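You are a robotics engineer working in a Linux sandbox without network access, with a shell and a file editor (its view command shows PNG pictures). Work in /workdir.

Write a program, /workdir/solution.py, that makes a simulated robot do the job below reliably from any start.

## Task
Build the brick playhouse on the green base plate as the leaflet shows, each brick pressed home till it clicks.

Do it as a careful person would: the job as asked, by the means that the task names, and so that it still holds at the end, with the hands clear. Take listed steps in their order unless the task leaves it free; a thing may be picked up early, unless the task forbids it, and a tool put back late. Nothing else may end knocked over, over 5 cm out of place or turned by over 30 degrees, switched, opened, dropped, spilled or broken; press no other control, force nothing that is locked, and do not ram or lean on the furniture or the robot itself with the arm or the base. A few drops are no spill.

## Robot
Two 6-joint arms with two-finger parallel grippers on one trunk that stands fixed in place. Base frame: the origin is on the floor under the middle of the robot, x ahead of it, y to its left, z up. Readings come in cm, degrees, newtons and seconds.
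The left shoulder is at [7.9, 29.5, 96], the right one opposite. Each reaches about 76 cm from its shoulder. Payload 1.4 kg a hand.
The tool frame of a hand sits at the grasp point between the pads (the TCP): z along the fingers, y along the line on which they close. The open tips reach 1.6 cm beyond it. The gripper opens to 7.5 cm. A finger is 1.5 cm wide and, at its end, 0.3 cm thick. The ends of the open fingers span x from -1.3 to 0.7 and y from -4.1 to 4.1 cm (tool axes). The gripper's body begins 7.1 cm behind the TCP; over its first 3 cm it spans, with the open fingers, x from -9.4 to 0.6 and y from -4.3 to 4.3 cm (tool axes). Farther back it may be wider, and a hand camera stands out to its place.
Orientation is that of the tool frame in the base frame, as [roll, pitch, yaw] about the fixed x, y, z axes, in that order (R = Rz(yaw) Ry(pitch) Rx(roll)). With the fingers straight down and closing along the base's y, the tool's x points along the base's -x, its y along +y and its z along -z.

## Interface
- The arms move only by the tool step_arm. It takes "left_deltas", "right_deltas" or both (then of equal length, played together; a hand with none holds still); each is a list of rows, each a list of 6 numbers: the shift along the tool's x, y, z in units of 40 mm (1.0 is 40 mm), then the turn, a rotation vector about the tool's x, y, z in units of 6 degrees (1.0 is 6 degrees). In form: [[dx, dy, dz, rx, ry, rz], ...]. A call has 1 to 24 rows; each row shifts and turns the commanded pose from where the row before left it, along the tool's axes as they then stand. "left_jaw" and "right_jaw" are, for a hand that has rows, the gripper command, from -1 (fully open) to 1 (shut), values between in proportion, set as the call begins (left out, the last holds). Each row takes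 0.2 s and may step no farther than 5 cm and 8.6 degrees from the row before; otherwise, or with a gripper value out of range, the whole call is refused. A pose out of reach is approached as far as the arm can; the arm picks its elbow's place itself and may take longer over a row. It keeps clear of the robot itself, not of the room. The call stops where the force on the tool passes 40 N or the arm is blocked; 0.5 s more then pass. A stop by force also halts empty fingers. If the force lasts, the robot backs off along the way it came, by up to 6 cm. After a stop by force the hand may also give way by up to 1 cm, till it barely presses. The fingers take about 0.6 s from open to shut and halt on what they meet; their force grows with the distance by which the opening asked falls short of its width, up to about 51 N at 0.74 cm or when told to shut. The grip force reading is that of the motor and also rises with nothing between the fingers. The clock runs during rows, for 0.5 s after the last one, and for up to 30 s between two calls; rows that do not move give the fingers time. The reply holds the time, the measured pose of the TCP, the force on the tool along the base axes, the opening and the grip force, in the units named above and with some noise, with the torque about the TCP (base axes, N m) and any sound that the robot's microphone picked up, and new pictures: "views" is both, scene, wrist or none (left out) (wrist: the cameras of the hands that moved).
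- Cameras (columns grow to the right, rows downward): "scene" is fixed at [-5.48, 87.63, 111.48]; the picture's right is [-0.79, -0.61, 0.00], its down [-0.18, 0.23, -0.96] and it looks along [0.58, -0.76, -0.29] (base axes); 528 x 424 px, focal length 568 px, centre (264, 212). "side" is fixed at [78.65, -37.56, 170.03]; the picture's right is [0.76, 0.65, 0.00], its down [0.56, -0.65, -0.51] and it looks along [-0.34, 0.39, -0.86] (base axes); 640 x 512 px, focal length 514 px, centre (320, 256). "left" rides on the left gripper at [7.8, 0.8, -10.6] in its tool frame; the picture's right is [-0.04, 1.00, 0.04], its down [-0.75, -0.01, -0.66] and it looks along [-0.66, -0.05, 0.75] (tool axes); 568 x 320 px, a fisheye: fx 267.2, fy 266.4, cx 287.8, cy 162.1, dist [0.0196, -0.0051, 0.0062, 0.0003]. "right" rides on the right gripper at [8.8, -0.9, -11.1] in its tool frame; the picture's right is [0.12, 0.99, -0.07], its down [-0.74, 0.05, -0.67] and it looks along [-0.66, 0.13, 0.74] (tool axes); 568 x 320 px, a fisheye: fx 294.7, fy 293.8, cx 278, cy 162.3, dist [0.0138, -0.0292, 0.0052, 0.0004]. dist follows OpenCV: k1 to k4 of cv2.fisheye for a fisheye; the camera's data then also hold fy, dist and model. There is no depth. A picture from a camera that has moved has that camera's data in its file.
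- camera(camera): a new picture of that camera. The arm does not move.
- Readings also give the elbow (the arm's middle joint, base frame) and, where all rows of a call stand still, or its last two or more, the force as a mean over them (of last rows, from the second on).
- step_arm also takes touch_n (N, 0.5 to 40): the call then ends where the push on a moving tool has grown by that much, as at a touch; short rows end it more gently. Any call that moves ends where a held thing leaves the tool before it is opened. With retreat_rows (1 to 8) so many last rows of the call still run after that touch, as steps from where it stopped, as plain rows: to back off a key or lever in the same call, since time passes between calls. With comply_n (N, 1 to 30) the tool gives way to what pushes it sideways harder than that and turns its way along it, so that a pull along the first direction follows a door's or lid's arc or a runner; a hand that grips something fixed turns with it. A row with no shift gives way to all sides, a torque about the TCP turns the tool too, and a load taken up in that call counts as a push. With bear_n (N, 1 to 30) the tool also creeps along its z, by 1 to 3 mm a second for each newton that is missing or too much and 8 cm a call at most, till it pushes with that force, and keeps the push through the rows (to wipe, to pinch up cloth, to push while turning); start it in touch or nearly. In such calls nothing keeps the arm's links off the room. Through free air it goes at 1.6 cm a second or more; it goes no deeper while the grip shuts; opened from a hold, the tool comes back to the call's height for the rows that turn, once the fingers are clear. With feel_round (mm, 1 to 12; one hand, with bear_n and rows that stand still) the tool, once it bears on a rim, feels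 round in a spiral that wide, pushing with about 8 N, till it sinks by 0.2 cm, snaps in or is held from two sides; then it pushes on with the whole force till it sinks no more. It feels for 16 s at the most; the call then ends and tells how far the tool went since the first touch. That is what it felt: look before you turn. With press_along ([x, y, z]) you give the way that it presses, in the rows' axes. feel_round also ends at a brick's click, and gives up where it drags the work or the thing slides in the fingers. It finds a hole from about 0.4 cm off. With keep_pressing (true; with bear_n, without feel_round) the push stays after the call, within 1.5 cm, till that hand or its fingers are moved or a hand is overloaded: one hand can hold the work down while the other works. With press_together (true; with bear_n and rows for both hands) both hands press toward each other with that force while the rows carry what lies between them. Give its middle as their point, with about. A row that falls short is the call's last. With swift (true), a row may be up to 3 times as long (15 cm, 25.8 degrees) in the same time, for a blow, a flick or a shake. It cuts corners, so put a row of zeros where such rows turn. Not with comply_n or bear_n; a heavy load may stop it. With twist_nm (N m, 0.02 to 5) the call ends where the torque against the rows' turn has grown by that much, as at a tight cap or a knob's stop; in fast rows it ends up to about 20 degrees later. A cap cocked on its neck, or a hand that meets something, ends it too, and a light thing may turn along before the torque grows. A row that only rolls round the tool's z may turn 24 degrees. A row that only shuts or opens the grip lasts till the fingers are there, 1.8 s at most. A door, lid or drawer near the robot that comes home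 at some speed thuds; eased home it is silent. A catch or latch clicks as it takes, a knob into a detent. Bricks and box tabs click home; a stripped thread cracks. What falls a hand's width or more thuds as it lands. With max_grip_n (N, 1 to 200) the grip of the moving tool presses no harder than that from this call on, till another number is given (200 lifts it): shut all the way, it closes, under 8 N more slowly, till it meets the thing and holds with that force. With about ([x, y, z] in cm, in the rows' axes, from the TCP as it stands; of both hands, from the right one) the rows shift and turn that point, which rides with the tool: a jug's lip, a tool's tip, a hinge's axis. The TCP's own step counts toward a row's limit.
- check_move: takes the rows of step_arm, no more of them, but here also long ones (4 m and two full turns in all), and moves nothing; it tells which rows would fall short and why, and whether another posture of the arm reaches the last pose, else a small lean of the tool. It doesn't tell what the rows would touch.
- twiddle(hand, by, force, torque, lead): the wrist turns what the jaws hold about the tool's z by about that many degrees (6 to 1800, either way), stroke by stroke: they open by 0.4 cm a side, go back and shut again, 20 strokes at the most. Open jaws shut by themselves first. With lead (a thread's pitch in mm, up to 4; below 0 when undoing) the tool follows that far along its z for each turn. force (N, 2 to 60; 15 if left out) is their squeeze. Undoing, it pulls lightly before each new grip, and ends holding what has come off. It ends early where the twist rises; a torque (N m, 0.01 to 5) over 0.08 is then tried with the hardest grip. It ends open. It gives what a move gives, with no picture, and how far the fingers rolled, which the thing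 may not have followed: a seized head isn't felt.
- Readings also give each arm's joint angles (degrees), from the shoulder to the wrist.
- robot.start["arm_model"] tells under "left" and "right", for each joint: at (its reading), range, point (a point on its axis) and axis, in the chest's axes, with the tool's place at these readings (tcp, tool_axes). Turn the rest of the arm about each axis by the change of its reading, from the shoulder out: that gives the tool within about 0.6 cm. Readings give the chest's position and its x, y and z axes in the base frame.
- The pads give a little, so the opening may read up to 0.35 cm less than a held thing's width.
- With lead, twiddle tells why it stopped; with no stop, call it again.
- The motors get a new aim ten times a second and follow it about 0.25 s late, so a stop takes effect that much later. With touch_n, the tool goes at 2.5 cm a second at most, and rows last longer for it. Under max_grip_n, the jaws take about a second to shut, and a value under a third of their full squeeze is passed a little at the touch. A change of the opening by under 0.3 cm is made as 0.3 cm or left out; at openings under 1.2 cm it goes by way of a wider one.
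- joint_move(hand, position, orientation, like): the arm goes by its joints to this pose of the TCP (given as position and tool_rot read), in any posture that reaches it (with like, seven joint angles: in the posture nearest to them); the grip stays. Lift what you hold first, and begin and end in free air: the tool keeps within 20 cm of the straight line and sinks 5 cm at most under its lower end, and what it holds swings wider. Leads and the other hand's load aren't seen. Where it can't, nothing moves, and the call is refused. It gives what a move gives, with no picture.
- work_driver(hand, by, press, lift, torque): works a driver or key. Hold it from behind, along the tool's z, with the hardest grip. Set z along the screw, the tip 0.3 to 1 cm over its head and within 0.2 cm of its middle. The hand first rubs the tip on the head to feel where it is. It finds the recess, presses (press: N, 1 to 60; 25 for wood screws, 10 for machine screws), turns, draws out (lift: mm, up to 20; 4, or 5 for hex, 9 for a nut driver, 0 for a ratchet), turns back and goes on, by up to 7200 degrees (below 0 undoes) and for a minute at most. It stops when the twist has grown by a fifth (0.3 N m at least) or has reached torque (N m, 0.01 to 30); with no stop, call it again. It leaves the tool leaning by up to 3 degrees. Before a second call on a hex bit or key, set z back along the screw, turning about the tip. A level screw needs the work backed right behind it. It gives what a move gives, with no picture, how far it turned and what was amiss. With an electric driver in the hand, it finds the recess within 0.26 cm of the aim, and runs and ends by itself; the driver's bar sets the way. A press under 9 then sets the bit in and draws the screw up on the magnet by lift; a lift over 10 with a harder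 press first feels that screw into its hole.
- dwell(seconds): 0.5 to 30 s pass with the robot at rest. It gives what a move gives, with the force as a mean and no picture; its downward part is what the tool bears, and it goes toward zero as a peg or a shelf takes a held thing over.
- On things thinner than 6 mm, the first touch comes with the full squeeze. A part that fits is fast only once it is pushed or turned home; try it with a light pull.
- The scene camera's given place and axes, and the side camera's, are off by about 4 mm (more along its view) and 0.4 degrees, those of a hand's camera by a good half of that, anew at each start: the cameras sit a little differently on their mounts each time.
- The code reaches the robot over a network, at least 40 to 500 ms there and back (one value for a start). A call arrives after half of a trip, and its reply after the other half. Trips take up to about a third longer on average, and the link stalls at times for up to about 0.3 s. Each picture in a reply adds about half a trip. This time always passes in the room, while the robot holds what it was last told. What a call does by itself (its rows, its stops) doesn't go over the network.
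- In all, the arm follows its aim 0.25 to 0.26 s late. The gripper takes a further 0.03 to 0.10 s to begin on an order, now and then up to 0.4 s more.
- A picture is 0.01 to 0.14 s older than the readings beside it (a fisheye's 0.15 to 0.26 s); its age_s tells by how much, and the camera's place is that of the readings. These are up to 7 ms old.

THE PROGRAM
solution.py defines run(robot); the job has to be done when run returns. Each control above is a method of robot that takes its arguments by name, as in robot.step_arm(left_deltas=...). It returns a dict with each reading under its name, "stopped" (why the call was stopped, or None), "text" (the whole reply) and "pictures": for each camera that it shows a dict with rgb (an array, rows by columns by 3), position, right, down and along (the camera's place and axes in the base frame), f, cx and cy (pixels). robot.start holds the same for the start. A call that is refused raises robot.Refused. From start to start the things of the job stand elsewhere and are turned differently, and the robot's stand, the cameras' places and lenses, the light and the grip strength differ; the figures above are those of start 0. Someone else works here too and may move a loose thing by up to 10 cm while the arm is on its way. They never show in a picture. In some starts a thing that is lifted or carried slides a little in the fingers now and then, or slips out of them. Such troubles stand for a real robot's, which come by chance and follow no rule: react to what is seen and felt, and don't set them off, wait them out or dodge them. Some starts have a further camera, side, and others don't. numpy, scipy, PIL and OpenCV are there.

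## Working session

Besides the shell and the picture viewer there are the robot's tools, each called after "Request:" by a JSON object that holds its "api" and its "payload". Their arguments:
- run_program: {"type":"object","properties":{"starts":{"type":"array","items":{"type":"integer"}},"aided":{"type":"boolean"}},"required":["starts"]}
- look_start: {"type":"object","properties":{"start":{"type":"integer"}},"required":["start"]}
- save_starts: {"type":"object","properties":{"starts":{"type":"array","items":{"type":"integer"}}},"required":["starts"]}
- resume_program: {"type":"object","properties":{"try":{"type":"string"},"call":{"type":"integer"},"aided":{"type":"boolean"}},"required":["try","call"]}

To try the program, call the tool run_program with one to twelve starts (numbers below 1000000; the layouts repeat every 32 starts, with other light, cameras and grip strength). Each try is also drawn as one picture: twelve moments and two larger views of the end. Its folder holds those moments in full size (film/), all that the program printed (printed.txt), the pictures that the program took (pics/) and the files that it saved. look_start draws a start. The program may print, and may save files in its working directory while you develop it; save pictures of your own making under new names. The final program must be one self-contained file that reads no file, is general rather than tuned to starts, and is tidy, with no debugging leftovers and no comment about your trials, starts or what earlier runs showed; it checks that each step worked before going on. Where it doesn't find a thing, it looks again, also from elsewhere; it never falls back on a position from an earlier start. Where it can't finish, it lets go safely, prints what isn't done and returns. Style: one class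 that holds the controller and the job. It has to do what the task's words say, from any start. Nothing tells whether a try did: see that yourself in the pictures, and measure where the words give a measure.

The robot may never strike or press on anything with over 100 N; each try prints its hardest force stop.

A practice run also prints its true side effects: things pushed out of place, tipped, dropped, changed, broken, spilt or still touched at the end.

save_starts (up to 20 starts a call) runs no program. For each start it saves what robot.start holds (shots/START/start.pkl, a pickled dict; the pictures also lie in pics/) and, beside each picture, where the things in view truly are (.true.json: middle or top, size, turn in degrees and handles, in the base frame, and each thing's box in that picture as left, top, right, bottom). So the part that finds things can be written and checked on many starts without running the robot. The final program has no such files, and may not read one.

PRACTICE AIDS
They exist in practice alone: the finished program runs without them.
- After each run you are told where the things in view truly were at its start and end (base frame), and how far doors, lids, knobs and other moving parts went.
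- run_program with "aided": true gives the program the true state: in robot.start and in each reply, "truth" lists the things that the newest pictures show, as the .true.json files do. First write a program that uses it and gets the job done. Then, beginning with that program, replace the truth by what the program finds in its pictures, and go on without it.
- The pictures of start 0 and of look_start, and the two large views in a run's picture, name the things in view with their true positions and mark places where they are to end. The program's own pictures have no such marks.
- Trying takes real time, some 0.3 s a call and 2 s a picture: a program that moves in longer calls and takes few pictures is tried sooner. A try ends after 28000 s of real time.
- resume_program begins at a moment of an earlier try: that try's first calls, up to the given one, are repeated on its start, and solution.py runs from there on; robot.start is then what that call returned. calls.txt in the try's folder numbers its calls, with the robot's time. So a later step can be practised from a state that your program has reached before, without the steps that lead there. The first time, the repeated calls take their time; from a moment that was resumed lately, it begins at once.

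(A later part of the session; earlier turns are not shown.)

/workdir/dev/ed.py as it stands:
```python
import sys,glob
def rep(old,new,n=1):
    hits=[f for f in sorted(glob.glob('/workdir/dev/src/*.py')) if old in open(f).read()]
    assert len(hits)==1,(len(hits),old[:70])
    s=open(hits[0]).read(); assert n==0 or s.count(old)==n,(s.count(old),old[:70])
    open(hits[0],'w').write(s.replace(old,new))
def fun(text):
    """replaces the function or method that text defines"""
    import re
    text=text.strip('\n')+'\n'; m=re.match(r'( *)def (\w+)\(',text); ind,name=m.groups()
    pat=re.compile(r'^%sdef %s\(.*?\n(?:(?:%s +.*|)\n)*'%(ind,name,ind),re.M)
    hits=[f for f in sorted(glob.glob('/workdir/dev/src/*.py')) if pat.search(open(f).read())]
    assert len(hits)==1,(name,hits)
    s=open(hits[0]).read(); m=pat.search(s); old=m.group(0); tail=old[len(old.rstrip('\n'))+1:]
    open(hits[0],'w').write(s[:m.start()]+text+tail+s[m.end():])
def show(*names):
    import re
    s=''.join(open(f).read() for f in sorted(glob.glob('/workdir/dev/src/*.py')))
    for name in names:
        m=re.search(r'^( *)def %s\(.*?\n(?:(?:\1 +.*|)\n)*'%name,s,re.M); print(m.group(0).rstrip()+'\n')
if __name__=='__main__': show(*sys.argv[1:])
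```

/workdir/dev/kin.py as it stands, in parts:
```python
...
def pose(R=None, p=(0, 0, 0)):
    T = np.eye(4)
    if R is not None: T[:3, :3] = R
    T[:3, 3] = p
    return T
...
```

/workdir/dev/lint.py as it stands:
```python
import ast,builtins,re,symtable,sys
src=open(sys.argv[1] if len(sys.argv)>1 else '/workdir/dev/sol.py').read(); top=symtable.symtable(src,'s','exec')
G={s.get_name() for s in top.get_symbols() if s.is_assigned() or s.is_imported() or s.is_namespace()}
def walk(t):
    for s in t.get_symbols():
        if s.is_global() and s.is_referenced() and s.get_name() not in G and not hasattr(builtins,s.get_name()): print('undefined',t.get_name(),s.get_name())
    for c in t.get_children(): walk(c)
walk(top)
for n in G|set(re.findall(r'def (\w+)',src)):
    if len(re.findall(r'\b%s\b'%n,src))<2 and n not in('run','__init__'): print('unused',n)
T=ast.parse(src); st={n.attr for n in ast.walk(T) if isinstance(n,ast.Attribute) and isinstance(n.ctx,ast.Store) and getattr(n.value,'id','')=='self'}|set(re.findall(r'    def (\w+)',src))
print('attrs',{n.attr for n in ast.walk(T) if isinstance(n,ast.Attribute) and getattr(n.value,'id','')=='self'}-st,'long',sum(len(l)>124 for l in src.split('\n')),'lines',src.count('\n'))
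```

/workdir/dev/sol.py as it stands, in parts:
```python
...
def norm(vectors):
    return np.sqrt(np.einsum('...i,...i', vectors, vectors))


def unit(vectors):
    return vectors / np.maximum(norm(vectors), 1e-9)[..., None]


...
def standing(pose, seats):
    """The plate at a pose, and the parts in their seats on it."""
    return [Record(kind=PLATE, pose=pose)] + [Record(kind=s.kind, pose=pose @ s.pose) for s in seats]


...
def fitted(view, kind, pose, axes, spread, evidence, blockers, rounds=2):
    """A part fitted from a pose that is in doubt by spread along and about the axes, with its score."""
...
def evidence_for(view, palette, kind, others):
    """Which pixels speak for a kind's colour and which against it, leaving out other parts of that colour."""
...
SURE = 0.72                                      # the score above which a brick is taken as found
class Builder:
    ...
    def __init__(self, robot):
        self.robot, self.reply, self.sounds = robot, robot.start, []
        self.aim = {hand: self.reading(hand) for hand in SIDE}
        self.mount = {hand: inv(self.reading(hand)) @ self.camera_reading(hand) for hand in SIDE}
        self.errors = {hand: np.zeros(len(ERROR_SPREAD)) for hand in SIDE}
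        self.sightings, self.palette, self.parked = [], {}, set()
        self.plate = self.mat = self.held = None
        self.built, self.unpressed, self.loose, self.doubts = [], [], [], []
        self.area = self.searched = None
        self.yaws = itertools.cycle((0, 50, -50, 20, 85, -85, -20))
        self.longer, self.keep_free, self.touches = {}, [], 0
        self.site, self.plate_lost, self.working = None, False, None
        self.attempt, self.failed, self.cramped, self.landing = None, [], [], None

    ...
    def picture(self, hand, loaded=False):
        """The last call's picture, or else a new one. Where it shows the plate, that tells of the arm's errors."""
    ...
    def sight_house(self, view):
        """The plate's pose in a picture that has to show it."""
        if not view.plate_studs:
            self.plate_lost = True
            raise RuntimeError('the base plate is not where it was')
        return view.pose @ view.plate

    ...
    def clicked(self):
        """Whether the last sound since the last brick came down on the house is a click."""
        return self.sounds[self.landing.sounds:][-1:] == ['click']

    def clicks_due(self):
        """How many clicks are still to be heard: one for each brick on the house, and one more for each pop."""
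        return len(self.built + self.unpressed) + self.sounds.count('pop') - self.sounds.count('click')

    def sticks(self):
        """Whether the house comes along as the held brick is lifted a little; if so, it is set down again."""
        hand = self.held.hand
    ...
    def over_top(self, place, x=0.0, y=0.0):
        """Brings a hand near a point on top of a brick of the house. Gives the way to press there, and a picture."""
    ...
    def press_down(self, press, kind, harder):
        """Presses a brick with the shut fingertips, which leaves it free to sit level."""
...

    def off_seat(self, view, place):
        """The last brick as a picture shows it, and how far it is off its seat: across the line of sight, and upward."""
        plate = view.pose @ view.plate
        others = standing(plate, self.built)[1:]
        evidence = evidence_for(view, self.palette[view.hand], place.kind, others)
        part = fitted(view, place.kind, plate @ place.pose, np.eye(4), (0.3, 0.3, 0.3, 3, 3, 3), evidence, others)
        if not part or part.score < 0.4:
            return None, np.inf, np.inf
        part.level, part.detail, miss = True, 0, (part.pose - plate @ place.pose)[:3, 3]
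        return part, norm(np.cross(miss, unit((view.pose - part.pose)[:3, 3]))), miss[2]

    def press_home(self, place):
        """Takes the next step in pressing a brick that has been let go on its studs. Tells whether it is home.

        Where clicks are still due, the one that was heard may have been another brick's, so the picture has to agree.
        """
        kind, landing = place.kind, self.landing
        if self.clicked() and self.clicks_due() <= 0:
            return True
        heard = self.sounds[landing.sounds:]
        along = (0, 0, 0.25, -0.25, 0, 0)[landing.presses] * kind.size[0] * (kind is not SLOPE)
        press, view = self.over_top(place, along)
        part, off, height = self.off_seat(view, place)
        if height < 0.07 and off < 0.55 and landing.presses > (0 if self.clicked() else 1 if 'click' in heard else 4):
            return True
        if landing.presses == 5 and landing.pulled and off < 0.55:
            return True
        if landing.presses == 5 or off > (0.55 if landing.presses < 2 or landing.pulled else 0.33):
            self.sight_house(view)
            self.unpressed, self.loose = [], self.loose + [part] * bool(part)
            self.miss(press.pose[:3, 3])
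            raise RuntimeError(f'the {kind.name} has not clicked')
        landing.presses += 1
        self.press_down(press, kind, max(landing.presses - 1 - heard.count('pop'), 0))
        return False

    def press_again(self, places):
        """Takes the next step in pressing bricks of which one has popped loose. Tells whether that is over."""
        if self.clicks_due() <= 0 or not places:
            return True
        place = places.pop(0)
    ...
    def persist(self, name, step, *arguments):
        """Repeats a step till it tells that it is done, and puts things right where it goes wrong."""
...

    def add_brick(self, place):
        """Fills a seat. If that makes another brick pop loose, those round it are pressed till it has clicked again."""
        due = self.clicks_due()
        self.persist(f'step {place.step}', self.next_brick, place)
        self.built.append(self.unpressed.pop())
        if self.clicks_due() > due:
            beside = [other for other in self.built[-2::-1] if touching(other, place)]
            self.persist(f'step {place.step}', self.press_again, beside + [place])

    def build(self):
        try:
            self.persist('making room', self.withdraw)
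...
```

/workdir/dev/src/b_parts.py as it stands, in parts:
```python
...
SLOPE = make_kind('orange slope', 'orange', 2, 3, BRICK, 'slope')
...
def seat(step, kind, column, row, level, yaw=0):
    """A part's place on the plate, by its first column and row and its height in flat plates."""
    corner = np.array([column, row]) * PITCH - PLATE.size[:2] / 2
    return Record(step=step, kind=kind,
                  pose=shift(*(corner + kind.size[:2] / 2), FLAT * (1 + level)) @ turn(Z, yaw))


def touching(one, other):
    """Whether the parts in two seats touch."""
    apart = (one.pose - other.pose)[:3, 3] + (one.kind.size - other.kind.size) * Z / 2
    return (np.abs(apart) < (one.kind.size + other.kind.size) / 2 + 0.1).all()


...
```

```bash
cd /workdir/dev && python - <<'E'
from ed import *
rep("self.robot, self.reply, self.sounds = robot, robot.start, []","self.robot, self.reply, self.sounds, self.old_sounds = robot, robot.start, [], 0")
fun('''
    def clicks_due(self):
        """How many clicks are still to be heard at this seat: its brick's own, and one more for each pop."""
        heard = self.sounds[self.old_sounds:]
        return 1 + heard.count('pop') - heard.count('click')
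''')
fun('''
    def off_seat(self, view, place):
        """The last brick as a picture shows it, and how far its top is out of place: across the line of sight, and upward."""
        plate = view.pose @ view.plate
        others = standing(plate, self.built)[1:]
        evidence = evidence_for(view, self.palette[view.hand], place.kind, others)
        part = fitted(view, place.kind, plate @ place.pose, np.eye(4), (0.3, 0.3, 0.3, 3, 3, 3), evidence, others)
        if not part or part.score < 0.4:
            return None, np.inf, np.inf
        part.level, part.detail, part.score = True, 0, max(part.score, SURE + 0.03)
        miss = (part.pose - plate @ place.pose)[:3] @ (0, 0, place.kind.size[2], 1)
        return part, norm(np.cross(miss, unit((view.pose - part.pose)[:3, 3]))), miss[2]
''')
fun('''
    def press_home(self, place):
        """Takes the next step in pressing a brick that has been let go on its studs. Tells whether it is home.

        Where clicks are still due, the one that was heard may have been another brick's, so the picture has to agree.
        """
        kind, landing = place.kind, self.landing
        self.picture(self.working)
        if self.clicked() and self.clicks_due() <= 0:
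            return True
        heard = self.sounds[landing.sounds:]
        along = (0, 0, 0.25, -0.25, 0, 0)[landing.presses] * kind.size[0] * (kind is not SLOPE)
        press, view = self.over_top(place, along)
        part, off, height = self.off_seat(view, place)
        if height < 0.07 and off < 0.3 and landing.presses > (0 if self.clicked() else 1 if 'click' in heard else 4):
            return True
        if self.clicked() and landing.presses > 1 and not (part and height > 0.3 and off > 0.15):
            return True
        if landing.presses == 5 and landing.pulled and off < 0.55:
            return True
        if landing.presses == 5 or not self.clicked() and off > (0.55 if landing.presses < 2 or landing.pulled else 0.33):
            self.sight_house(view)
            self.unpressed, self.loose = [], self.loose + [part] * bool(part)
            self.miss(press.pose[:3, 3])
            raise RuntimeError(f'the {kind.name} has not clicked')
        landing.presses += 1
        self.press_down(press, kind, max(landing.presses - 1 - heard.count('pop'), 0))
        return False
''')
fun('''
    def add_brick(self, place):
        """Fills a seat. If that makes another brick pop loose, those round it are pressed till it has clicked again."""
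        self.old_sounds = len(self.sounds)
        self.persist(f'step {place.step}', self.next_brick, place)
        beside = [other for other in self.built[::-1] if touching(other, place) or other.pose[2, 3] == place.pose[2, 3]]
        self.built.append(self.unpressed.pop())
        if self.clicks_due() > 0:
            suspects = sorted(beside + [place], key=lambda other: not touching(other, place))
            self.persist(f'step {place.step}', self.press_again, suspects)
''')
show('touching')
E
grep -n "HOUSE" -A32 src/b_parts.py | sed -n 1,50p; python lint.py
```

```text
def touching(one, other):
    """Whether the parts in two seats touch."""
    apart = (one.pose - other.pose)[:3, 3] + (one.kind.size - other.kind.size) * Z / 2
    return (np.abs(apart) < (one.kind.size + other.kind.size) / 2 + 0.1).all()

146:HOUSE = [
147-    seat(2, YELLOW_1X2, 3, 6, 0), seat(2, YELLOW_2X3, 1, 4, 0), seat(2, YELLOW_2X3, 5, 4, 0),
148-    seat(3, TILE, 3, 1, 0), seat(3, BLUE_1X2, 1, 1, 0), seat(3, BLUE_1X2, 5, 1, 0),
149-    seat(4, ROUND, 8, 1, 0), seat(4, YELLOW_1X6, 1, 6, 3),
150-    seat(5, YELLOW_1X6, 1, 6, 6), seat(5, WINDOW, 1, 4, 3), seat(5, WINDOW, 5, 4, 3),
151-    seat(6, CEILING, 1, 4, 9),
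152-    seat(7, YELLOW_2X3, 3, 4, 10), seat(7, SLOPE, 1, 4, 10), seat(7, SLOPE, 5, 4, 10, 180),
153-    seat(8, SLOPE, 2, 4, 13), seat(8, SLOPE, 4, 4, 13, 180),
154-    seat(9, CHIMNEY, 3, 5, 16),
155-]
attrs set() long 8 lines 2151
```

```bash
cd /workdir/dev && cat lint.py; cat src/a_geom.py src/b_parts.py
```

```text
import ast,builtins,re,symtable,sys
src=open(sys.argv[1] if len(sys.argv)>1 else '/workdir/dev/sol.py').read(); top=symtable.symtable(src,'s','exec')
G={s.get_name() for s in top.get_symbols() if s.is_assigned() or s.is_imported() or s.is_namespace()}
def walk(t):
    for s in t.get_symbols():
        if s.is_global() and s.is_referenced() and s.get_name() not in G and not hasattr(builtins,s.get_name()): print('undefined',t.get_name(),s.get_name())
    for c in t.get_children(): walk(c)
walk(top)
for n in G|set(re.findall(r'def (\w+)',src)):
    if len(re.findall(r'\b%s\b'%n,src))<2 and n not in('run','__init__'): print('unused',n)
T=ast.parse(src); st={n.attr for n in ast.walk(T) if isinstance(n,ast.Attribute) and isinstance(n.ctx,ast.Store) and getattr(n.value,'id','')=='self'}|set(re.findall(r'    def (\w+)',src))
print('attrs',{n.attr for n in ast.walk(T) if isinstance(n,ast.Attribute) and getattr(n.value,'id','')=='self'}-st,'long',sum(len(l)>124 for l in src.split('\n')),'lines',src.count('\n'))
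"""Builds the brick playhouse of the leaflet on the green base plate.

Lengths are in cm, angles in degrees, forces in newtons; poses are 4 x 4 matrices.
"""
import functools
import itertools
import re
from types import SimpleNamespace as Record

import cv2
import numpy as np
from scipy import ndimage
from scipy.optimize import least_squares
from scipy.spatial import ConvexHull
from scipy.spatial.transform import Rotation

X, Y, Z = np.eye(3)


# ---------------------------------------------------------------- poses

def shift(x, y=None, z=None):
    """The pose(s) that only shift, by a vector or by three numbers."""
    offset = np.asarray(x if y is None else (x, y, z), float)
    pose = np.tile(np.eye(4), offset.shape[:-1] + (1, 1))
    pose[..., :3, 3] = offset
    return pose


def turn(axis, degrees=1.0):
    """The pose(s) that only turn, by the rotation vector axis * degrees."""
    vector = np.radians(np.asarray(axis, float) * np.asarray(degrees, float)[..., None])
    pose = shift(np.zeros_like(vector))
    matrix = Rotation.from_rotvec(vector.reshape(-1, 3)).as_matrix()
    pose[..., :3, :3] = matrix.reshape(vector.shape + (3,))
    return pose


def up(height):
    return shift(np.multiply.outer(height, Z))


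def inv(pose):
    result = shift(-np.einsum('...ij,...i->...j', pose[..., :3, :3], pose[..., :3, 3]))
    result[..., :3, :3] = np.swapaxes(pose[..., :3, :3], -1, -2)
    return result


def nudge(step):
    """The pose of six numbers: a shift and a rotation vector."""
    step = np.asarray(step, float)
    return shift(step[..., :3]) @ turn(step[..., 3:])


def step_of(pose):
    """The inverse of nudge."""
    vector = Rotation.from_matrix(pose[..., :3, :3]).as_rotvec(degrees=True)
    return np.concatenate([pose[..., :3, 3], vector], axis=-1)


def apply(pose, points):
    return points @ np.swapaxes(pose[..., :3, :3], -1, -2) + pose[..., None, :3, 3]


def norm(vectors):
    return np.sqrt(np.einsum('...i,...i', vectors, vectors))


def unit(vectors):
    return vectors / np.maximum(norm(vectors), 1e-9)[..., None]


def heading(vector):
    return np.degrees(np.arctan2(vector[..., 1], vector[..., 0]))


def lean(pose):
    """The angle between a pose's z and the vertical."""
    return np.degrees(np.arccos(np.clip(pose[..., 2, 2], -1, 1)))


def alike(pose, others):
    """Which of the others are within a finger's width and about 8 degrees of a pose."""
    difference = (others - pose)[..., :3, :]
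    return (norm(difference[..., 3]) < 1.5) & (norm(norm(difference[..., :3])) < 0.2)


def grid(*axes):
    return np.array(list(itertools.product(*axes)), float).reshape(-1, len(axes))


# ---------------------------------------------------------------- the arms

SIDE = {'left': 1, 'right': -1}
OTHER = {'left': 'right', 'right': 'left'}
SHOULDER = {hand: np.array([6.0, 30.0 * side, 96.0]) for hand, side in SIDE.items()}
SHOULDER_OUT, UPPER_ARM, FOREARM, WRIST_DROP = 2.0, 26.4, (24.5, 0.0, 6.0), 7.4
WRIST_TO_TOOL = np.array([4.4, 0.0, 16.63])
JOINT_LOW = np.array([-140, -60, 30, -84, 8, -114])
JOINT_HIGH = np.array([140, 110, 168, 84, 172, 114])
JOINT_SPRING = np.array([80.0, 80.0, 80.0, 10.0, 10.0, 10.0])      # N m per radian
FINGERS_DOWN = turn(Y, 180)
TIP, FULL_GAP = 1.6, 7.5


def tool_pose(hand, joints):
    """Forward kinematics."""
    side, q = SIDE[hand], np.moveaxis(np.asarray(joints, float), -1, 0)
    return (shift(SHOULDER[hand]) @ turn(Z, -side * q[0]) @ shift(SHOULDER_OUT, 0, 0)
            @ turn(Y, q[1]) @ up(UPPER_ARM) @ turn(Y, q[2] - 90) @ shift(FOREARM)
            @ turn(Y, q[3] - 90) @ up(-WRIST_DROP) @ turn(X, side * (q[4] - 90))
            @ turn(Z, side * q[5]) @ FINGERS_DOWN @ shift(WRIST_TO_TOOL))


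def joints_for(hand, pose):
    """Inverse kinematics with the elbow up; a pose beyond reach gives a stretched arm."""
    side = SIDE[hand]
    wrist = pose[..., :3, 3] - pose[..., :3, :3] @ WRIST_TO_TOOL - SHOULDER[hand]
    swing = heading(wrist)
    m = turn(Z, -swing) @ pose @ FINGERS_DOWN
    pitch = np.arctan2(m[..., 0, 2], m[..., 2, 2])
    out = norm(wrist[..., :2]) - SHOULDER_OUT + WRIST_DROP * np.sin(pitch)
    rise = wrist[..., 2] + WRIST_DROP * np.cos(pitch)
    fore = norm(FOREARM)
    bend = np.arccos(np.clip((out ** 2 + rise ** 2 - UPPER_ARM ** 2 - fore ** 2)
                             / (2 * UPPER_ARM * fore), -1, 1))
    shoulder = np.arctan2(out, rise) - np.arctan2(fore * np.sin(bend), UPPER_ARM + fore * np.cos(bend))
    elbow = bend + np.arctan2(FOREARM[2], FOREARM[0])
    return np.degrees(np.stack([
        -side * np.radians(swing), shoulder, elbow, pitch - shoulder - elbow + np.pi,
        np.pi / 2 - side * np.arcsin(np.clip(m[..., 1, 2], -1, 1)),
        side * np.arctan2(m[..., 1, 0], m[..., 1, 1])], axis=-1))


def slack(hand, pose):
    """How far the nearest joint is from its end at a pose; below zero it is out of reach."""
    joints = joints_for(hand, pose)
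    return np.minimum(joints - JOINT_LOW, JOINT_HIGH - joints).min(axis=-1)


def short_of_stretch(hand, pose):
    """The pose, drawn in if it would stretch the arm so far that the elbow might fold the wrong way."""
    joints = joints_for(hand, pose)
    return tool_pose(hand, joints + max(JOINT_LOW[2] - 8 - joints[2], 0) * np.array([0, -0.5, 1, -0.5, 0, 0]))


def pushing_aim(hand, pose, point, force):
    """The aim at which the joints' springs, held at pose, push with force at a point of the tool."""
    joints = joints_for(hand, pose)
    places = apply(tool_pose(hand, joints + 0.01 * np.eye(7, 6)), point[None])[:, 0]
    levers = (places[:6] - places[6]) / np.radians(0.01) / 100
    return tool_pose(hand, joints + np.degrees(levers @ force / JOINT_SPRING))


# What an arm's readings leave out, and how large each may be: turns about the wrist, the pitch axis and
# the vertical; a shift; a roll of the tool; the shift and turn of the camera on its bracket.
ERROR_SPREAD = np.array([3, 3, 3, 0.15, 0.4, 0.2, 3, 0.12, 0.12, 0.18, 0.25, 0.25, 0.25])


def true_pose(hand, reading, errors):
    """Where the tool really is when it reads as it does."""
    q = np.moveaxis(joints_for(hand, reading), -1, 0)
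    swing = turn(Z, -SIDE[hand] * q[0])
    wrist = swing @ turn(Y, q[1] + q[2] + q[3] - 180)
    twist = wrist[..., :3, 0] * errors[0] + swing[..., :3, 1:3] @ errors[1:3]
    pose = turn(twist) @ reading @ turn(Z, errors[6])
    pose[..., :3, 3] = reading[..., :3, 3] + swing[..., :3, :3] @ errors[3:6]
    return pose


def reading_for(hand, pose, errors, rounds=3):
    """The inverse of true_pose."""
    reading = pose
    for _ in range(rounds):
        reading = reading @ np.linalg.solve(true_pose(hand, reading, errors), pose)
    return reading


def arm_errors(sightings, guess):
    """The errors of both arms with which the plate, as sighted, lies level and keeps still unless touched."""
    hands, readings, mounts, plates, touches = (np.array([getattr(sighting, name) for sighting in sightings])
                                                for name in ('hand', 'reading', 'mount', 'plate', 'touches'))
    noise = np.maximum(norm(plates[:, :3, 3]) / 22, 1)[:, None]

    def misfit(numbers):
        poses = np.empty_like(plates)
        for hand, errors in zip(SIDE, numbers.reshape(2, -1)):
            own = hands == hand
            if own.any():
                poses[own] = true_pose(hand, readings[own], errors) @ mounts[own] @ nudge(errors[7:]) @ plates[own]
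        moves = step_of(inv(poses) @ np.roll(poses, -1, axis=0))[:, [0, 1, 5]] / (0.1, 0.1, 0.3)
        level = np.c_[poses[:, :2, 2] / 0.003, (poses[:, 2, 3] - poses[:, 2, 3].mean()) / 0.08] / noise
        moves = (moves / np.maximum(noise, np.roll(noise, -1)))[:-1][np.diff(touches) == 0]
        softened = [rows / np.sqrt(1 + norm(rows)[:, None] / 2) for rows in (moves, level)]
        return np.r_[np.vstack(softened).ravel(), numbers / np.tile(ERROR_SPREAD, 2)]

    best = least_squares(misfit, np.concatenate([guess[hand] for hand in SIDE]), max_nfev=25)
    return dict(zip(SIDE, best.x.reshape(2, -1)))


# ---------------------------------------------------------------- shapes

def solid(points):
    """The convex body round some points."""
    hull = ConvexHull(points)
    corners = hull.points[hull.vertices]
    middle = (corners.min(axis=0) + corners.max(axis=0)) / 2
    return Record(corners=corners, planes=np.unique(hull.equations.round(5), axis=0),
                  middle=middle, radius=norm(corners - middle).max())


def outside(body, points):
    """How far points are from a convex body, at the least; below zero they are in it."""
    flat = points.reshape(-1, 3).T
    return (body.planes[:, :3] @ flat + body.planes[:, 3:]).max(axis=0).reshape(points.shape[:-1])


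def behind(body, points, eye, margin):
    """Which points a convex body, grown by a margin, hides from the eye."""
    normals, offsets = body.planes[:, :3], body.planes[:, 3:] - margin
    start, end = normals @ points.T + offsets, normals @ eye[:, None] + offsets
    crossing = start / (start - end + 1e-12)
    enters = np.where(start > end, crossing, 0).max(axis=0)
    leaves = np.where(start > end, 1, crossing).min(axis=0)
    return enters < leaves


def edge_samples(corners, spacing):
    """Rows of (point, direction, normal, normal) along the edges of a convex body."""
    hull, rows = ConvexHull(corners), []
    for face, neighbours in enumerate(hull.neighbors):
        for corner, other in enumerate(neighbours):
            first, second = hull.equations[[face, other], :3]
            if face < other and first @ second < 0.9999:
                a, b = corners[np.delete(hull.simplices[face], corner)]
                count = max(2, round(norm(b - a) / spacing))
                rows += [(a + (b - a) * n / count, unit(b - a), first, second) for n in range(1, count)]
    return np.array(rows)


def ring(radius, height, count):
    angles = np.arange(count) * 2 * np.pi / count
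    return np.stack([radius * np.cos(angles), radius * np.sin(angles), np.full(count, height)], axis=1)


# Cuts across a finger, in the tool frame: z, least x, greatest x, thickness.
FINGER_CUTS = np.array([(1.6, -0.55, 0.6, 0.2), (-0.6, -2.65, 0.6, 0.55), (-2.6, -4.55, 0.6, 1.4),
                        (-3.4, -5.3, 0.6, 1.95), (-5.3, -10.3, 0.6, 3.2), (-7.1, -10.3, 0.6, 3.2)])
PALM = grid((-9.6, 0.8), (-6, 6), (-7.0, -10.5))
WRIST = np.vstack([grid((-8.4, -0.4), (-4, 4), (-14, -19, -24, -28)),
                   grid((6.5, 10.8), (-2.6, 2.6), (-10.4, -14))])


BEAM = solid(grid((-20, 16.2), (-43.3, 43.3), (80, 85)))    # what the arms stand on


def finger_shapes(gap):
    """The corners of the convex pieces that make up both fingers."""
    cuts = [grid((low, high), (gap / 2, gap / 2 + thick), [z]) for z, low, high, thick in FINGER_CUTS]
    return [np.vstack(pair) * (1, side, 1) for pair in zip(cuts, cuts[1:]) for side in (1, -1)]


@functools.lru_cache
def hand_points(gap, coarse=1):
    """Points all over the hand, closest together at the fingertips."""
    points = []
    for z in (1.6, 1.2, 0.7, 0.1, -0.6, -1.5, -2.6, -3.8, -5.3)[::coarse]:
        low, high, thick = (np.interp(-z, -FINGER_CUTS[:, 0], FINGER_CUTS[:, n]) for n in (1, 2, 3))
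        across = np.linspace(low, high, 2 + int((high - low) / (0.85 - 0.15 * z) / coarse))
        points.append(grid(across, (gap / 2, gap / 2 + thick, -gap / 2, -gap / 2 - thick), [z]))
    return np.vstack(points + [grid(np.linspace(-9.6, 0.8, 5), (-6, -2, 2, 6), [-7.0]), PALM, WRIST])


# ---------------------------------------------------------------- the bricks and the leaflet's house

PITCH, BRICK, FLAT = 1.6, 1.92, 0.64
STUD_HEIGHT, STUD_RADIUS, LEAD_IN = 0.42, 0.46, 0.33
MAT_THICKNESS, LEAFLET_LEAN = 0.9, 30


def make_kind(name, colour, columns, rows, height, shape='box'):
    """A sort of part. Its origin is the middle of its underside; a slope falls towards -x."""
    size = np.array([columns * PITCH, rows * PITCH, height])
    half_x, half_y = size[:2] / 2 - 0.01
    corners = grid((-half_x, half_x), (-half_y, half_y), (0, height))
    studs = grid((np.arange(columns) - (columns - 1) / 2) * PITCH,
                 (np.arange(rows) - (rows - 1) / 2) * PITCH, [height + STUD_HEIGHT])
    symmetry = 4 if columns == rows else 2
    downs = [-Z, Z] + ([] if height == FLAT else [Y] if symmetry == 4 else [Y, X])
    if shape == 'tile':
        studs = studs[:0]
    elif shape == 'round':
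        corners = np.vstack([ring(half_x, 0, 32), ring(half_x, height, 32)])
    elif shape == 'slope':
        profile = (-half_x, 0), (half_x, 0), (half_x, height), (0, height), (-half_x, FLAT)
        corners = np.array([(x, y, z) for x, z in profile for y in (-half_y, half_y)])
        studs, symmetry, downs = studs[studs[:, 0] > 0], 1, [-Z, Y, -Y, X, unit(Z - X)]
    stud_shapes = studs[:, None] + np.vstack([ring(STUD_RADIUS, z, 8) for z in (0, -STUD_HEIGHT)])
    body = solid(corners)
    stud_tops = (studs[:, None] + grid((-0.4, 0.4), (-0.4, 0.4), [0])).reshape(-1, 3)
    return Record(name=name, colour=colour, shape=shape, size=size, symmetry=symmetry, downs=downs,
                  studs=studs, stud_shapes=stud_shapes, body=body, hull=solid(np.vstack([corners, stud_tops])),
                  edges=edge_samples(corners, 0.2 + 0.03 * body.radius))


def resting(kind, down):
    """The pose of a part that lies on z = 0, its middle over the origin, on the side that faces down."""
    axis = np.cross(down, -Z)
    pose = turn(unit(axis) if axis.any() else X, np.degrees(np.arccos(-down[2]))) @ shift(-kind.body.middle)
    return up(-apply(pose, kind.hull.corners)[:, 2].min()) @ pose


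def middle_of(part):
    return apply(part.pose, part.kind.body.middle[None])[0]


PLATE = make_kind('green base plate', 'green', 10, 8, FLAT)
YELLOW_2X3 = make_kind('yellow 2x3 brick', 'yellow', 2, 3, BRICK)
YELLOW_1X2 = make_kind('yellow 1x2 brick', 'yellow', 2, 1, BRICK)
YELLOW_1X6 = make_kind('yellow 1x6 brick', 'yellow', 6, 1, BRICK)
BLUE_1X2 = make_kind('blue 1x2 brick', 'blue', 2, 1, BRICK)
TILE = make_kind('grey tile', 'grey', 2, 2, FLAT, 'tile')
ROUND = make_kind('red round brick', 'red', 2, 2, BRICK, 'round')
WINDOW = make_kind('white window', 'grey', 2, 1, 2 * BRICK, 'window')
CEILING = make_kind('white 3x6 plate', 'grey', 6, 3, FLAT)
SLOPE = make_kind('orange slope', 'orange', 2, 3, BRICK, 'slope')
CHIMNEY = make_kind('dark grey 2x2 brick', 'grey', 2, 2, BRICK)
KINDS = [YELLOW_2X3, YELLOW_1X2, YELLOW_1X6, BLUE_1X2, TILE, ROUND, WINDOW, CEILING, SLOPE, CHIMNEY]


def seat(step, kind, column, row, level, yaw=0):
    """A part's place on the plate, by its first column and row and its height in flat plates."""
    corner = np.array([column, row]) * PITCH - PLATE.size[:2] / 2
    return Record(step=step, kind=kind,
                  pose=shift(*(corner + kind.size[:2] / 2), FLAT * (1 + level)) @ turn(Z, yaw))


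def touching(one, other):
    """Whether the parts in two seats touch."""
    apart = (one.pose - other.pose)[:3, 3] + (one.kind.size - other.kind.size) * Z / 2
    return (np.abs(apart) < (one.kind.size + other.kind.size) / 2 + 0.1).all()


HOUSE = [
    seat(2, YELLOW_1X2, 3, 6, 0), seat(2, YELLOW_2X3, 1, 4, 0), seat(2, YELLOW_2X3, 5, 4, 0),
    seat(3, TILE, 3, 1, 0), seat(3, BLUE_1X2, 1, 1, 0), seat(3, BLUE_1X2, 5, 1, 0),
    seat(4, ROUND, 8, 1, 0), seat(4, YELLOW_1X6, 1, 6, 3),
    seat(5, YELLOW_1X6, 1, 6, 6), seat(5, WINDOW, 1, 4, 3), seat(5, WINDOW, 5, 4, 3),
    seat(6, CEILING, 1, 4, 9),
    seat(7, YELLOW_2X3, 3, 4, 10), seat(7, SLOPE, 1, 4, 10), seat(7, SLOPE, 5, 4, 10, 180),
    seat(8, SLOPE, 2, 4, 13), seat(8, SLOPE, 4, 4, 13, 180),
    seat(9, CHIMNEY, 3, 5, 16),
]
```

```bash
cd /workdir/dev && cat src/c_vision.py src/d_find.py
```

```text
# ---------------------------------------------------------------- pictures

def make_view(lens, tool, mount, gap):
    """A picture of a hand's camera, which sits at mount in the tool frame."""
    rgb = lens['rgb'].astype(np.float32)
    smooth = cv2.GaussianBlur(rgb, (0, 0), 0.9) + 12
    light = smooth.sum(axis=2)
    view = Record(lens=lens, tool=tool, pose=tool @ mount, rgb=cv2.GaussianBlur(rgb, (0, 0), 0.6),
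                  shade=np.log(rgb.sum(axis=2) + 30), light=light, tint=smooth / light[..., None])
    view.open = past_hand(view, gap)
    return view


def past_hand(view, gap):
    """The pixels that show neither the robot, with its fingers that far apart, nor the lens's dim rim."""
    shapes = finger_shapes(gap) + [PALM]
    hand = paint(view, [apply(view.tool, np.vstack([s, (s + s[:, None]).reshape(-1, 3) / 2])) for s in shapes])
    rows, columns = np.indices(hand.shape)
    hand |= np.hypot(columns - view.lens['cx'], rows - view.lens['cy']) > 1.05 * view.lens['f']
    below = on_level(view, np.dstack([columns, rows]).reshape(-1, 2), BEAM.corners[:, 2].min() - 4)
    hand |= behind(BEAM, below, view.pose[:3, 3], 0).reshape(hand.shape)
    return ndimage.binary_erosion(~hand, iterations=3)


def bend(lens, angle):
    return angle * np.polyval([*lens['dist'][::-1], 1], angle ** 2)


def project(view, points):
    lens, local = view.lens, (points - view.pose[:3, 3]) @ view.pose[:3, :3]
    off_axis = np.hypot(local[..., 0], local[..., 1]) + 1e-9
    scale = bend(lens, np.minimum(np.arctan2(off_axis, local[..., 2]), 1.45)) / off_axis
    return local[..., :2] * scale[..., None] * (lens['f'], lens['fy']) + (lens['cx'], lens['cy'])


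def rays(view, pixels):
    lens, angles = view.lens, np.linspace(0, 1.45, 100)
    flat = (np.asarray(pixels, float) - (lens['cx'], lens['cy'])) / (lens['f'], lens['fy'])
    angle = np.interp(norm(flat), bend(lens, angles), angles)[..., None]
    return np.concatenate([unit(flat) * np.sin(angle), np.cos(angle)], axis=-1) @ view.pose[:3, :3].T


def on_level(view, pixels, height):
    """Where the rays through pixels meet a level plane."""
    ray, eye = rays(view, pixels), view.pose[:3, 3]
    return eye + ray * (height - eye[2]) / np.minimum(ray[..., 2:], -0.02)


def pixels_per_cm(view, points):
    return view.lens['f'] / norm(points - view.pose[:3, 3])


def sample(image, pixels):
    """An image's values between its pixels, and zero outside it."""
    if not pixels.size:
        return np.zeros(pixels.shape[:-1] + image.shape[2:], np.float32)
    places = pixels.reshape(-1, pixels.shape[-2], 2).astype(np.float32)
    values = cv2.remap(image, places, None, cv2.INTER_LINEAR)
    return values.reshape(pixels.shape[:-1] + image.shape[2:])


def fill(mask, pixels):
    cv2.fillConvexPoly(mask, cv2.convexHull(np.rint(pixels * 8).astype(np.int32)), 1, shift=3)
    return mask


def paint(view, shapes):
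    """The pixels that convex shapes cover."""
    mask = np.zeros(view.light.shape, np.uint8)
    for corners in shapes:
        fill(mask, project(view, corners))
    return mask > 0


def silhouette(view, part):
    return paint(view, [apply(part.pose, part.kind.body.corners), *apply(part.pose, part.kind.stud_shapes)])


def in_sight(view, points, blockers, margin=0.1):
    """Which points are in the picture, hidden neither by the hand nor by the blockers."""
    eye, seen = view.pose[:3, 3], sample(view.open.view(np.uint8), project(view, points)) > 0
    if seen.any():
        centre = points.mean(axis=0)
        spread = norm(points - centre).max()
        for part in blockers:
            if norm(np.cross(middle_of(part) - eye, unit(centre - eye))) < spread + part.kind.hull.radius:
                local = apply(inv(part.pose), np.vstack([points, eye]))
                seen &= ~behind(part.kind.hull, local[:-1], local[-1], margin)
    return seen


# ---------------------------------------------------------------- fitting parts to a picture

def visible_features(view, part, blockers):
    """A part's edge points with their directions and which of them outline it, and its stud tops."""
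    kind, eye = part.kind, (inv(part.pose) @ view.pose)[:3, 3]
    points, along, first, second = np.moveaxis(kind.edges, 1, 0)
    to_eye = unit(eye - points)
    least, most = np.sort([(first * to_eye).sum(axis=1), (second * to_eye).sum(axis=1)], axis=0)
    outline = (least <= 0) & (most > 0)
    keep = outline | (least > 0.15) & ((first * second).sum(axis=1) < 0.9)
    along = along * np.sign((np.cross(along, first + second) * to_eye).sum(axis=1, keepdims=True))
    studs = kind.studs[unit(eye - kind.studs)[:, 2] > 0.35]
    if len(kind.studs) and eye[2] > kind.size[2]:
        for height in kind.size[2] + STUD_HEIGHT * np.array([0.4, 1]):
            passing = points + to_eye * (height - points[:, 2:]) / to_eye[:, 2:]
            keep &= norm((passing[:, None] - kind.studs)[..., :2]).min(axis=1) > STUD_RADIUS + 0.08
    points, along, studs = apply(part.pose, points[keep]), along[keep] @ part.pose[:3, :3].T, apply(part.pose, studs)
    seen, studs_seen = np.split(in_sight(view, np.vstack([points, studs]), blockers), [len(points)])
    return points[seen], along[seen], outline[keep][seen], studs[studs_seen]


def peak_shift(before, at, after):
    """Where a parabola through three values has its top."""
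    return np.clip((after - before) / (2 * np.maximum(2 * at - before - after, 1e-6)), -1, 1)


def find_edges(view, points, along, outline, evidence, reach):
    """Across each edge point, the best change of colour: its direction, distance in pixels and strength.

    On an outline, a change is preferred that has the part's colour on its inner side only.
    """
    pixels = project(view, points)
    tangent = unit(project(view, points + 0.05 * along) - pixels)
    outward = tangent[:, ::-1] * (1, -1)
    steps = np.arange(-np.ceil(2 * reach) - 4, np.ceil(2 * reach) + 5) / 2
    lines = pixels[:, None] + steps[:, None] * outward[:, None]
    colours = sum(sample(view.rgb, lines[:, 2:-2] + aside * tangent[:, None]) for aside in (-1, 0, 1)) / 3
    change = norm(colours[:, 2:] - colours[:, :-2])
    before, at, after = change[:, :-2], change[:, 1:-1], change[:, 2:]
    strength = at / (at + 2 + 0.035 * norm(colours[:, 2:-2])) * ((at >= before) & (at >= after))
    liking = strength ** 3 * np.exp(-0.5 * (steps[4:-4] / reach) ** 2)
    if evidence is not None:
        own = sample(evidence, lines)
        ending = (own[:, :-8] - own[:, 8:]) / 2
        liking *= np.where(outline[:, None], 3 ** ending, 3 ** -np.abs(ending))
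    best = np.arange(len(at)), liking.argmax(axis=1)
    distance = steps[4:-4][best[1]] + peak_shift(before[best], at[best], after[best]) / 2
    return outward, distance, strength[best]


STUD_CELL = 0.08


def stud_pattern():
    """A hollow stud from above: a light ring round a dark hole."""
    radius = np.hypot(*np.mgrid[-6:7, -6:7]) * STUD_CELL
    light, dark = np.exp(-((radius - 0.37) / 0.07) ** 2), 1 / (1 + np.exp((radius - 0.25) / 0.03))
    return (light / light.sum() - dark / dark.sum()).astype(np.float32)


STUD_PATTERN = stud_pattern()


def find_studs(view, studs, axes, reach):
    """Within reach of each stud top, the best match: its offset in pixels and its strength."""
    if not len(studs):
        return np.zeros((0, 2)), np.zeros(0)
    cells = int(np.ceil(reach / STUD_CELL))
    offsets = np.moveaxis(np.mgrid[-cells - 7:cells + 8, -cells - 7:cells + 8], 0, -1) * STUD_CELL
    patches = sample(view.shade, project(view, studs[:, None, None] + offsets @ axes))
    match = cv2.filter2D(np.vstack(patches), -1, STUD_PATTERN).reshape(patches.shape)
    index = np.arange(len(studs))
    u, v = np.add(np.divmod(match[:, 7:-7, 7:-7].reshape(len(studs), -1).argmax(axis=1), 2 * cells + 1), 7)
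    at = match[index, u, v]
    before = np.stack([match[index, u - 1, v], match[index, u, v - 1]], axis=1)
    after = np.stack([match[index, u + 1, v], match[index, u, v + 1]], axis=1)
    found = studs + (offsets[u, v] + STUD_CELL * peak_shift(before, at[:, None], after)) @ axes
    strength = np.maximum(at, 0) * (at >= np.maximum(before, after).max(axis=1))
    return project(view, found) - project(view, studs), strength / (strength + 0.07)


def fit(view, parts, frame, spread, blockers, reach, evidence=None):
    """Moves parts as one body till their edges and studs lie on those of the picture.

    spread tells how far the six numbers of that motion, in frame, are in doubt. Gives the motion
    and how well outlines, inner edges and studs agree afterwards, or None if too little is in sight.
    """
    features = [visible_features(view, part, [p for p in (*parts, *blockers) if p is not part])
                for part in parts]
    points, along, outline, studs = (np.concatenate(column) for column in zip(*features))
    if len(points) + len(studs) < 10:
        return None
    model, count = np.vstack([points, studs]), len(points)
    scale, step = np.median(pixels_per_cm(view, model)), np.zeros(6)
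    prior = np.diag(1 / np.square(spread))
    for window in np.geomspace(max(reach * scale, 2.5), 1.5, 4 + int(2 * reach)):
        motions = frame @ nudge(step + 0.01 * np.eye(7, 6)) @ inv(frame)
        moved = apply(motions, model)
        pixels = project(view, moved)
        slopes = np.moveaxis(pixels[:6] - pixels[6], 0, -1) / 0.01
        normal, distance, edge_strength = find_edges(view, moved[6, :count], along @ motions[6, :3, :3].T,
                                                     outline, evidence, window)
        offset, stud_strength = find_studs(view, moved[6, count:], (motions[6] @ parts[0].pose)[:3, :2].T,
                                           np.clip(window / scale, 0.15, 0.55))
        trust = np.where(outline, 1, 0.5 if window < 2 else 0.15) * edge_strength ** 2
        trust = np.concatenate([trust, np.repeat(stud_strength ** 2, 2) * (4 if window / scale < 0.6 else 0)])
        matrix = np.vstack([np.einsum('ni,nij->nj', normal, slopes[:count]), slopes[count:].reshape(-1, 6)])
        wanted = np.concatenate([distance, offset.ravel()]) + matrix @ step
        for tolerance in (window, window / 2, window / 4, window / 4):
            weighted = matrix.T * trust / (1 + ((wanted - matrix @ step) / tolerance) ** 2) / 0.5 ** 2
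            step = np.linalg.solve(weighted @ matrix + prior, weighted @ wanted)
    misses = wanted - matrix @ step
    edges = edge_strength * np.exp(-0.5 * (misses[:count] / 0.7) ** 2)
    return Record(motion=frame @ nudge(step) @ inv(frame), step=step, outline=edges[outline], inner=edges[~outline],
                  studs=stud_strength * np.exp(-0.5 * (norm(misses[count:].reshape(-1, 2)) / max(0.9, scale / 16)) ** 2))


# ---------------------------------------------------------------- finding the plate and the mat

def green_in(view):
    return view.tint[..., 1] - view.tint[..., ::2].max(axis=2) > 0.055


def dark_in(view):
    return (view.tint[..., 0] - view.tint[..., 2] < 0.05) & (view.light < 330)


def slide_onto(view, evidence, kind, poses, reach):
    """Slides each pose sideways to where its outline holds the most evidence; the best come first."""
    middles = apply(poses, kind.body.middle[None])[:, 0]
    cells_per_cm = min(4.5, 24 / kind.body.radius)
    centre, cell = project(view, middles[0]), pixels_per_cm(view, middles[0]) / cells_per_cm
    corners = apply(poses, kind.body.corners)
    outlines, upper = (project(view, corners) - centre) / cell, corners[..., 2] > corners[..., 2].min() + 0.3
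    half, slide = int(np.abs(outlines).max()) + 2, int(reach * cells_per_cm)
    steps = np.arange(-half - slide, half + slide + 1) * cell
    patch = sample(evidence, centre + np.stack(np.meshgrid(steps, steps), axis=-1))
    gains, offsets = [], []
    for outline, top in zip(outlines - 0.45 * unit(outlines) + half, upper):
        template = sum(fill(np.zeros((2 * half + 1,) * 2, np.float32), face) for face in (outline, outline[top])) / 2
        _, gain, _, at = cv2.minMaxLoc(cv2.matchTemplate(patch, template, cv2.TM_CCORR))
        gains.append(gain / cells_per_cm ** 2)
        offsets.append((np.array(at) - slide) * cell)
    moved = on_level(view, project(view, middles) + offsets, middles[:, 2:])
    order = np.argsort(gains)[::-1]
    return (shift(moved - middles) @ poses)[order], np.array(gains)[order]


def standing(pose, seats):
    """The plate at a pose, and the parts in their seats on it."""
    return [Record(kind=PLATE, pose=pose)] + [Record(kind=s.kind, pose=pose @ s.pose) for s in seats]


def fit_house(view, poses, seats, blockers, reaches):
    """The plate's pose near one of some guesses, and the number of studs, its own and its bricks', that bear it out."""
    found = [(0, poses[0], 0)]
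    for pose in poses:
        for reach in reaches:
            result = fit(view, standing(pose, seats), pose, (reach, reach, 0.3, 1, 1, 4 * reach), blockers, reach)
            pose = result.motion @ pose if result else pose
        if result and (result.studs > 0.25).sum() > 0.65 * len(result.studs):
            found.append((result.outline.sum() + 4 * result.studs.sum(), pose, (result.studs > 0.25).sum()))
    return max(found, key=lambda entry: entry[0])[1:]


def fit_plate(view, pose, expected, seats, spread, blockers, reach):
    """Like fit_house, from a rough guess.

    The plate's green tells which of its studs is which; where too little of it shows, the expected pose does.
    """
    evidence = (2 * green_in(view) - 1).astype(np.float32)
    lattice = grid(*[(np.arange(16) - 7.5) * PITCH] * 2, [FLAT])
    slips = (shift(grid(range(-3, 4), range(-3, 4), [0]) * PITCH)[:, None] @ turn(Z, [0, 90, 180, 270])).reshape(-1, 4, 4)
    covered = outside(PLATE.body, apply(inv(slips), lattice)) < 0.1
    for _ in range(3):
        plate, *house = standing(pose, seats)
        result = fit(view, [plate], pose, spread, [*house, *blockers], reach, evidence)
        pose, reach = result.motion @ pose if result else pose, 0.45
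        places, change = apply(pose, lattice), step_of(inv(expected) @ pose @ slips)
        seen = sample(evidence, project(view, places)) * in_sight(view, places, [*standing(pose, seats)[1:], *blockers])
        surprise = np.minimum(norm(change[:, :2]), 4 + norm(change[:, :2]) / 10) + norm(change[:, 3:]) / (4 if seats else 20)
        pose = pose @ slips[(covered @ seen - surprise).argmax()]
        if norm((pose - plate.pose)[:3, 3]) < 0.4 and pose[:3, 0] @ plate.pose[:3, 0] > 0.7:
            found = fit_house(view, [pose], seats, blockers, [0.3])
            if found[1]:
                return found
    return pose, 0


def search_plate(view, expected, seats, spread, blockers):
    """Like fit_plate, but anywhere in the picture."""
    green = green_in(view)
    known = view.open & ~paint(view, [apply(part.pose, part.kind.hull.corners) for part in blockers])
    evidence = (np.where(green, 1, np.where(dark_in(view), -1, -0.3)) * known).astype(np.float32)
    _, _, stats, centres = cv2.connectedComponentsWithStats((green & known).view(np.uint8))
    best = None, 0
    for blob in 1 + np.argsort(-stats[1:, cv2.CC_STAT_AREA])[:2]:
        place = on_level(view, centres[blob], expected[2, 3])
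        if stats[blob, cv2.CC_STAT_AREA] > 500 and pixels_per_cm(view, place) > 3.5:
            for reach in (8, 2):
                poses = shift(place) @ turn(Z, heading(expected[:3, 0]) + np.arange(-90, 90, 4))
                poses, _ = slide_onto(view, evidence, PLATE, poses, reach)
                place = poses[0, :3, 3]
            for pose in poses[:3]:
                best = max(best, fit_plate(view, pose, expected, seats, spread, blockers, 1.5),
                           key=lambda found: found[1])
                if best[1] >= 40:
                    return best
    return best


def mat_in(views, plate):
    """The dark rectangle that the plate lies on; its x points away from the robot."""
    cell = 0.5
    places = np.stack(np.meshgrid(np.arange(8, 100, cell), np.arange(-80, 80, cell), plate[2, 3]), axis=-1)[:, :, 0]
    votes = np.zeros(places.shape[:2])
    for view in views:
        evidence = ((2 * (dark_in(view) | green_in(view)) - 1) * view.open).astype(np.float32)
        scale = pixels_per_cm(view, places)
        votes += sample(evidence, project(view, places)) * scale ** 2 * (scale > 4)
    dark = ndimage.binary_opening(ndimage.binary_fill_holes(votes > 0), np.ones((7, 7)))
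    labels, _ = ndimage.label(dark | (outside(PLATE.body, apply(inv(plate), places + 0.3 * Z)) < 0))
    own = labels == labels.flat[norm(places - plate[:3, 3]).argmin()]
    centre, size, angle = cv2.minAreaRect(places[own][:, :2].astype(np.float32))
    quarters = round(angle / 90)
    return Record(pose=shift(*centre, plate[2, 3]) @ turn(Z, angle - 90 * quarters), half=np.roll(size, quarters) / 2)


def off_mat(mat, points):
    """How far points are beyond the mat's edge; below zero they are over it."""
    local = (points - mat.pose[:3, 3]) @ mat.pose[:3, :2]
    return np.maximum(np.abs(local[..., 0]) - mat.half[0], np.abs(local[..., 1]) - mat.half[1])


def off_leaflet(mat, points):
    """How far points are from where the leaflet may stand, leaning back behind the mat."""
    x, y, z = np.moveaxis((points - mat.pose[:3, 3]) @ mat.pose[:3, :3], -1, 0)
    angle = np.radians(LEAFLET_LEAN)
    return np.maximum((mat.half[0] + 0.8 - x) * np.cos(angle) + z * np.sin(angle), np.abs(y) - 0.9 * mat.half[1])
```

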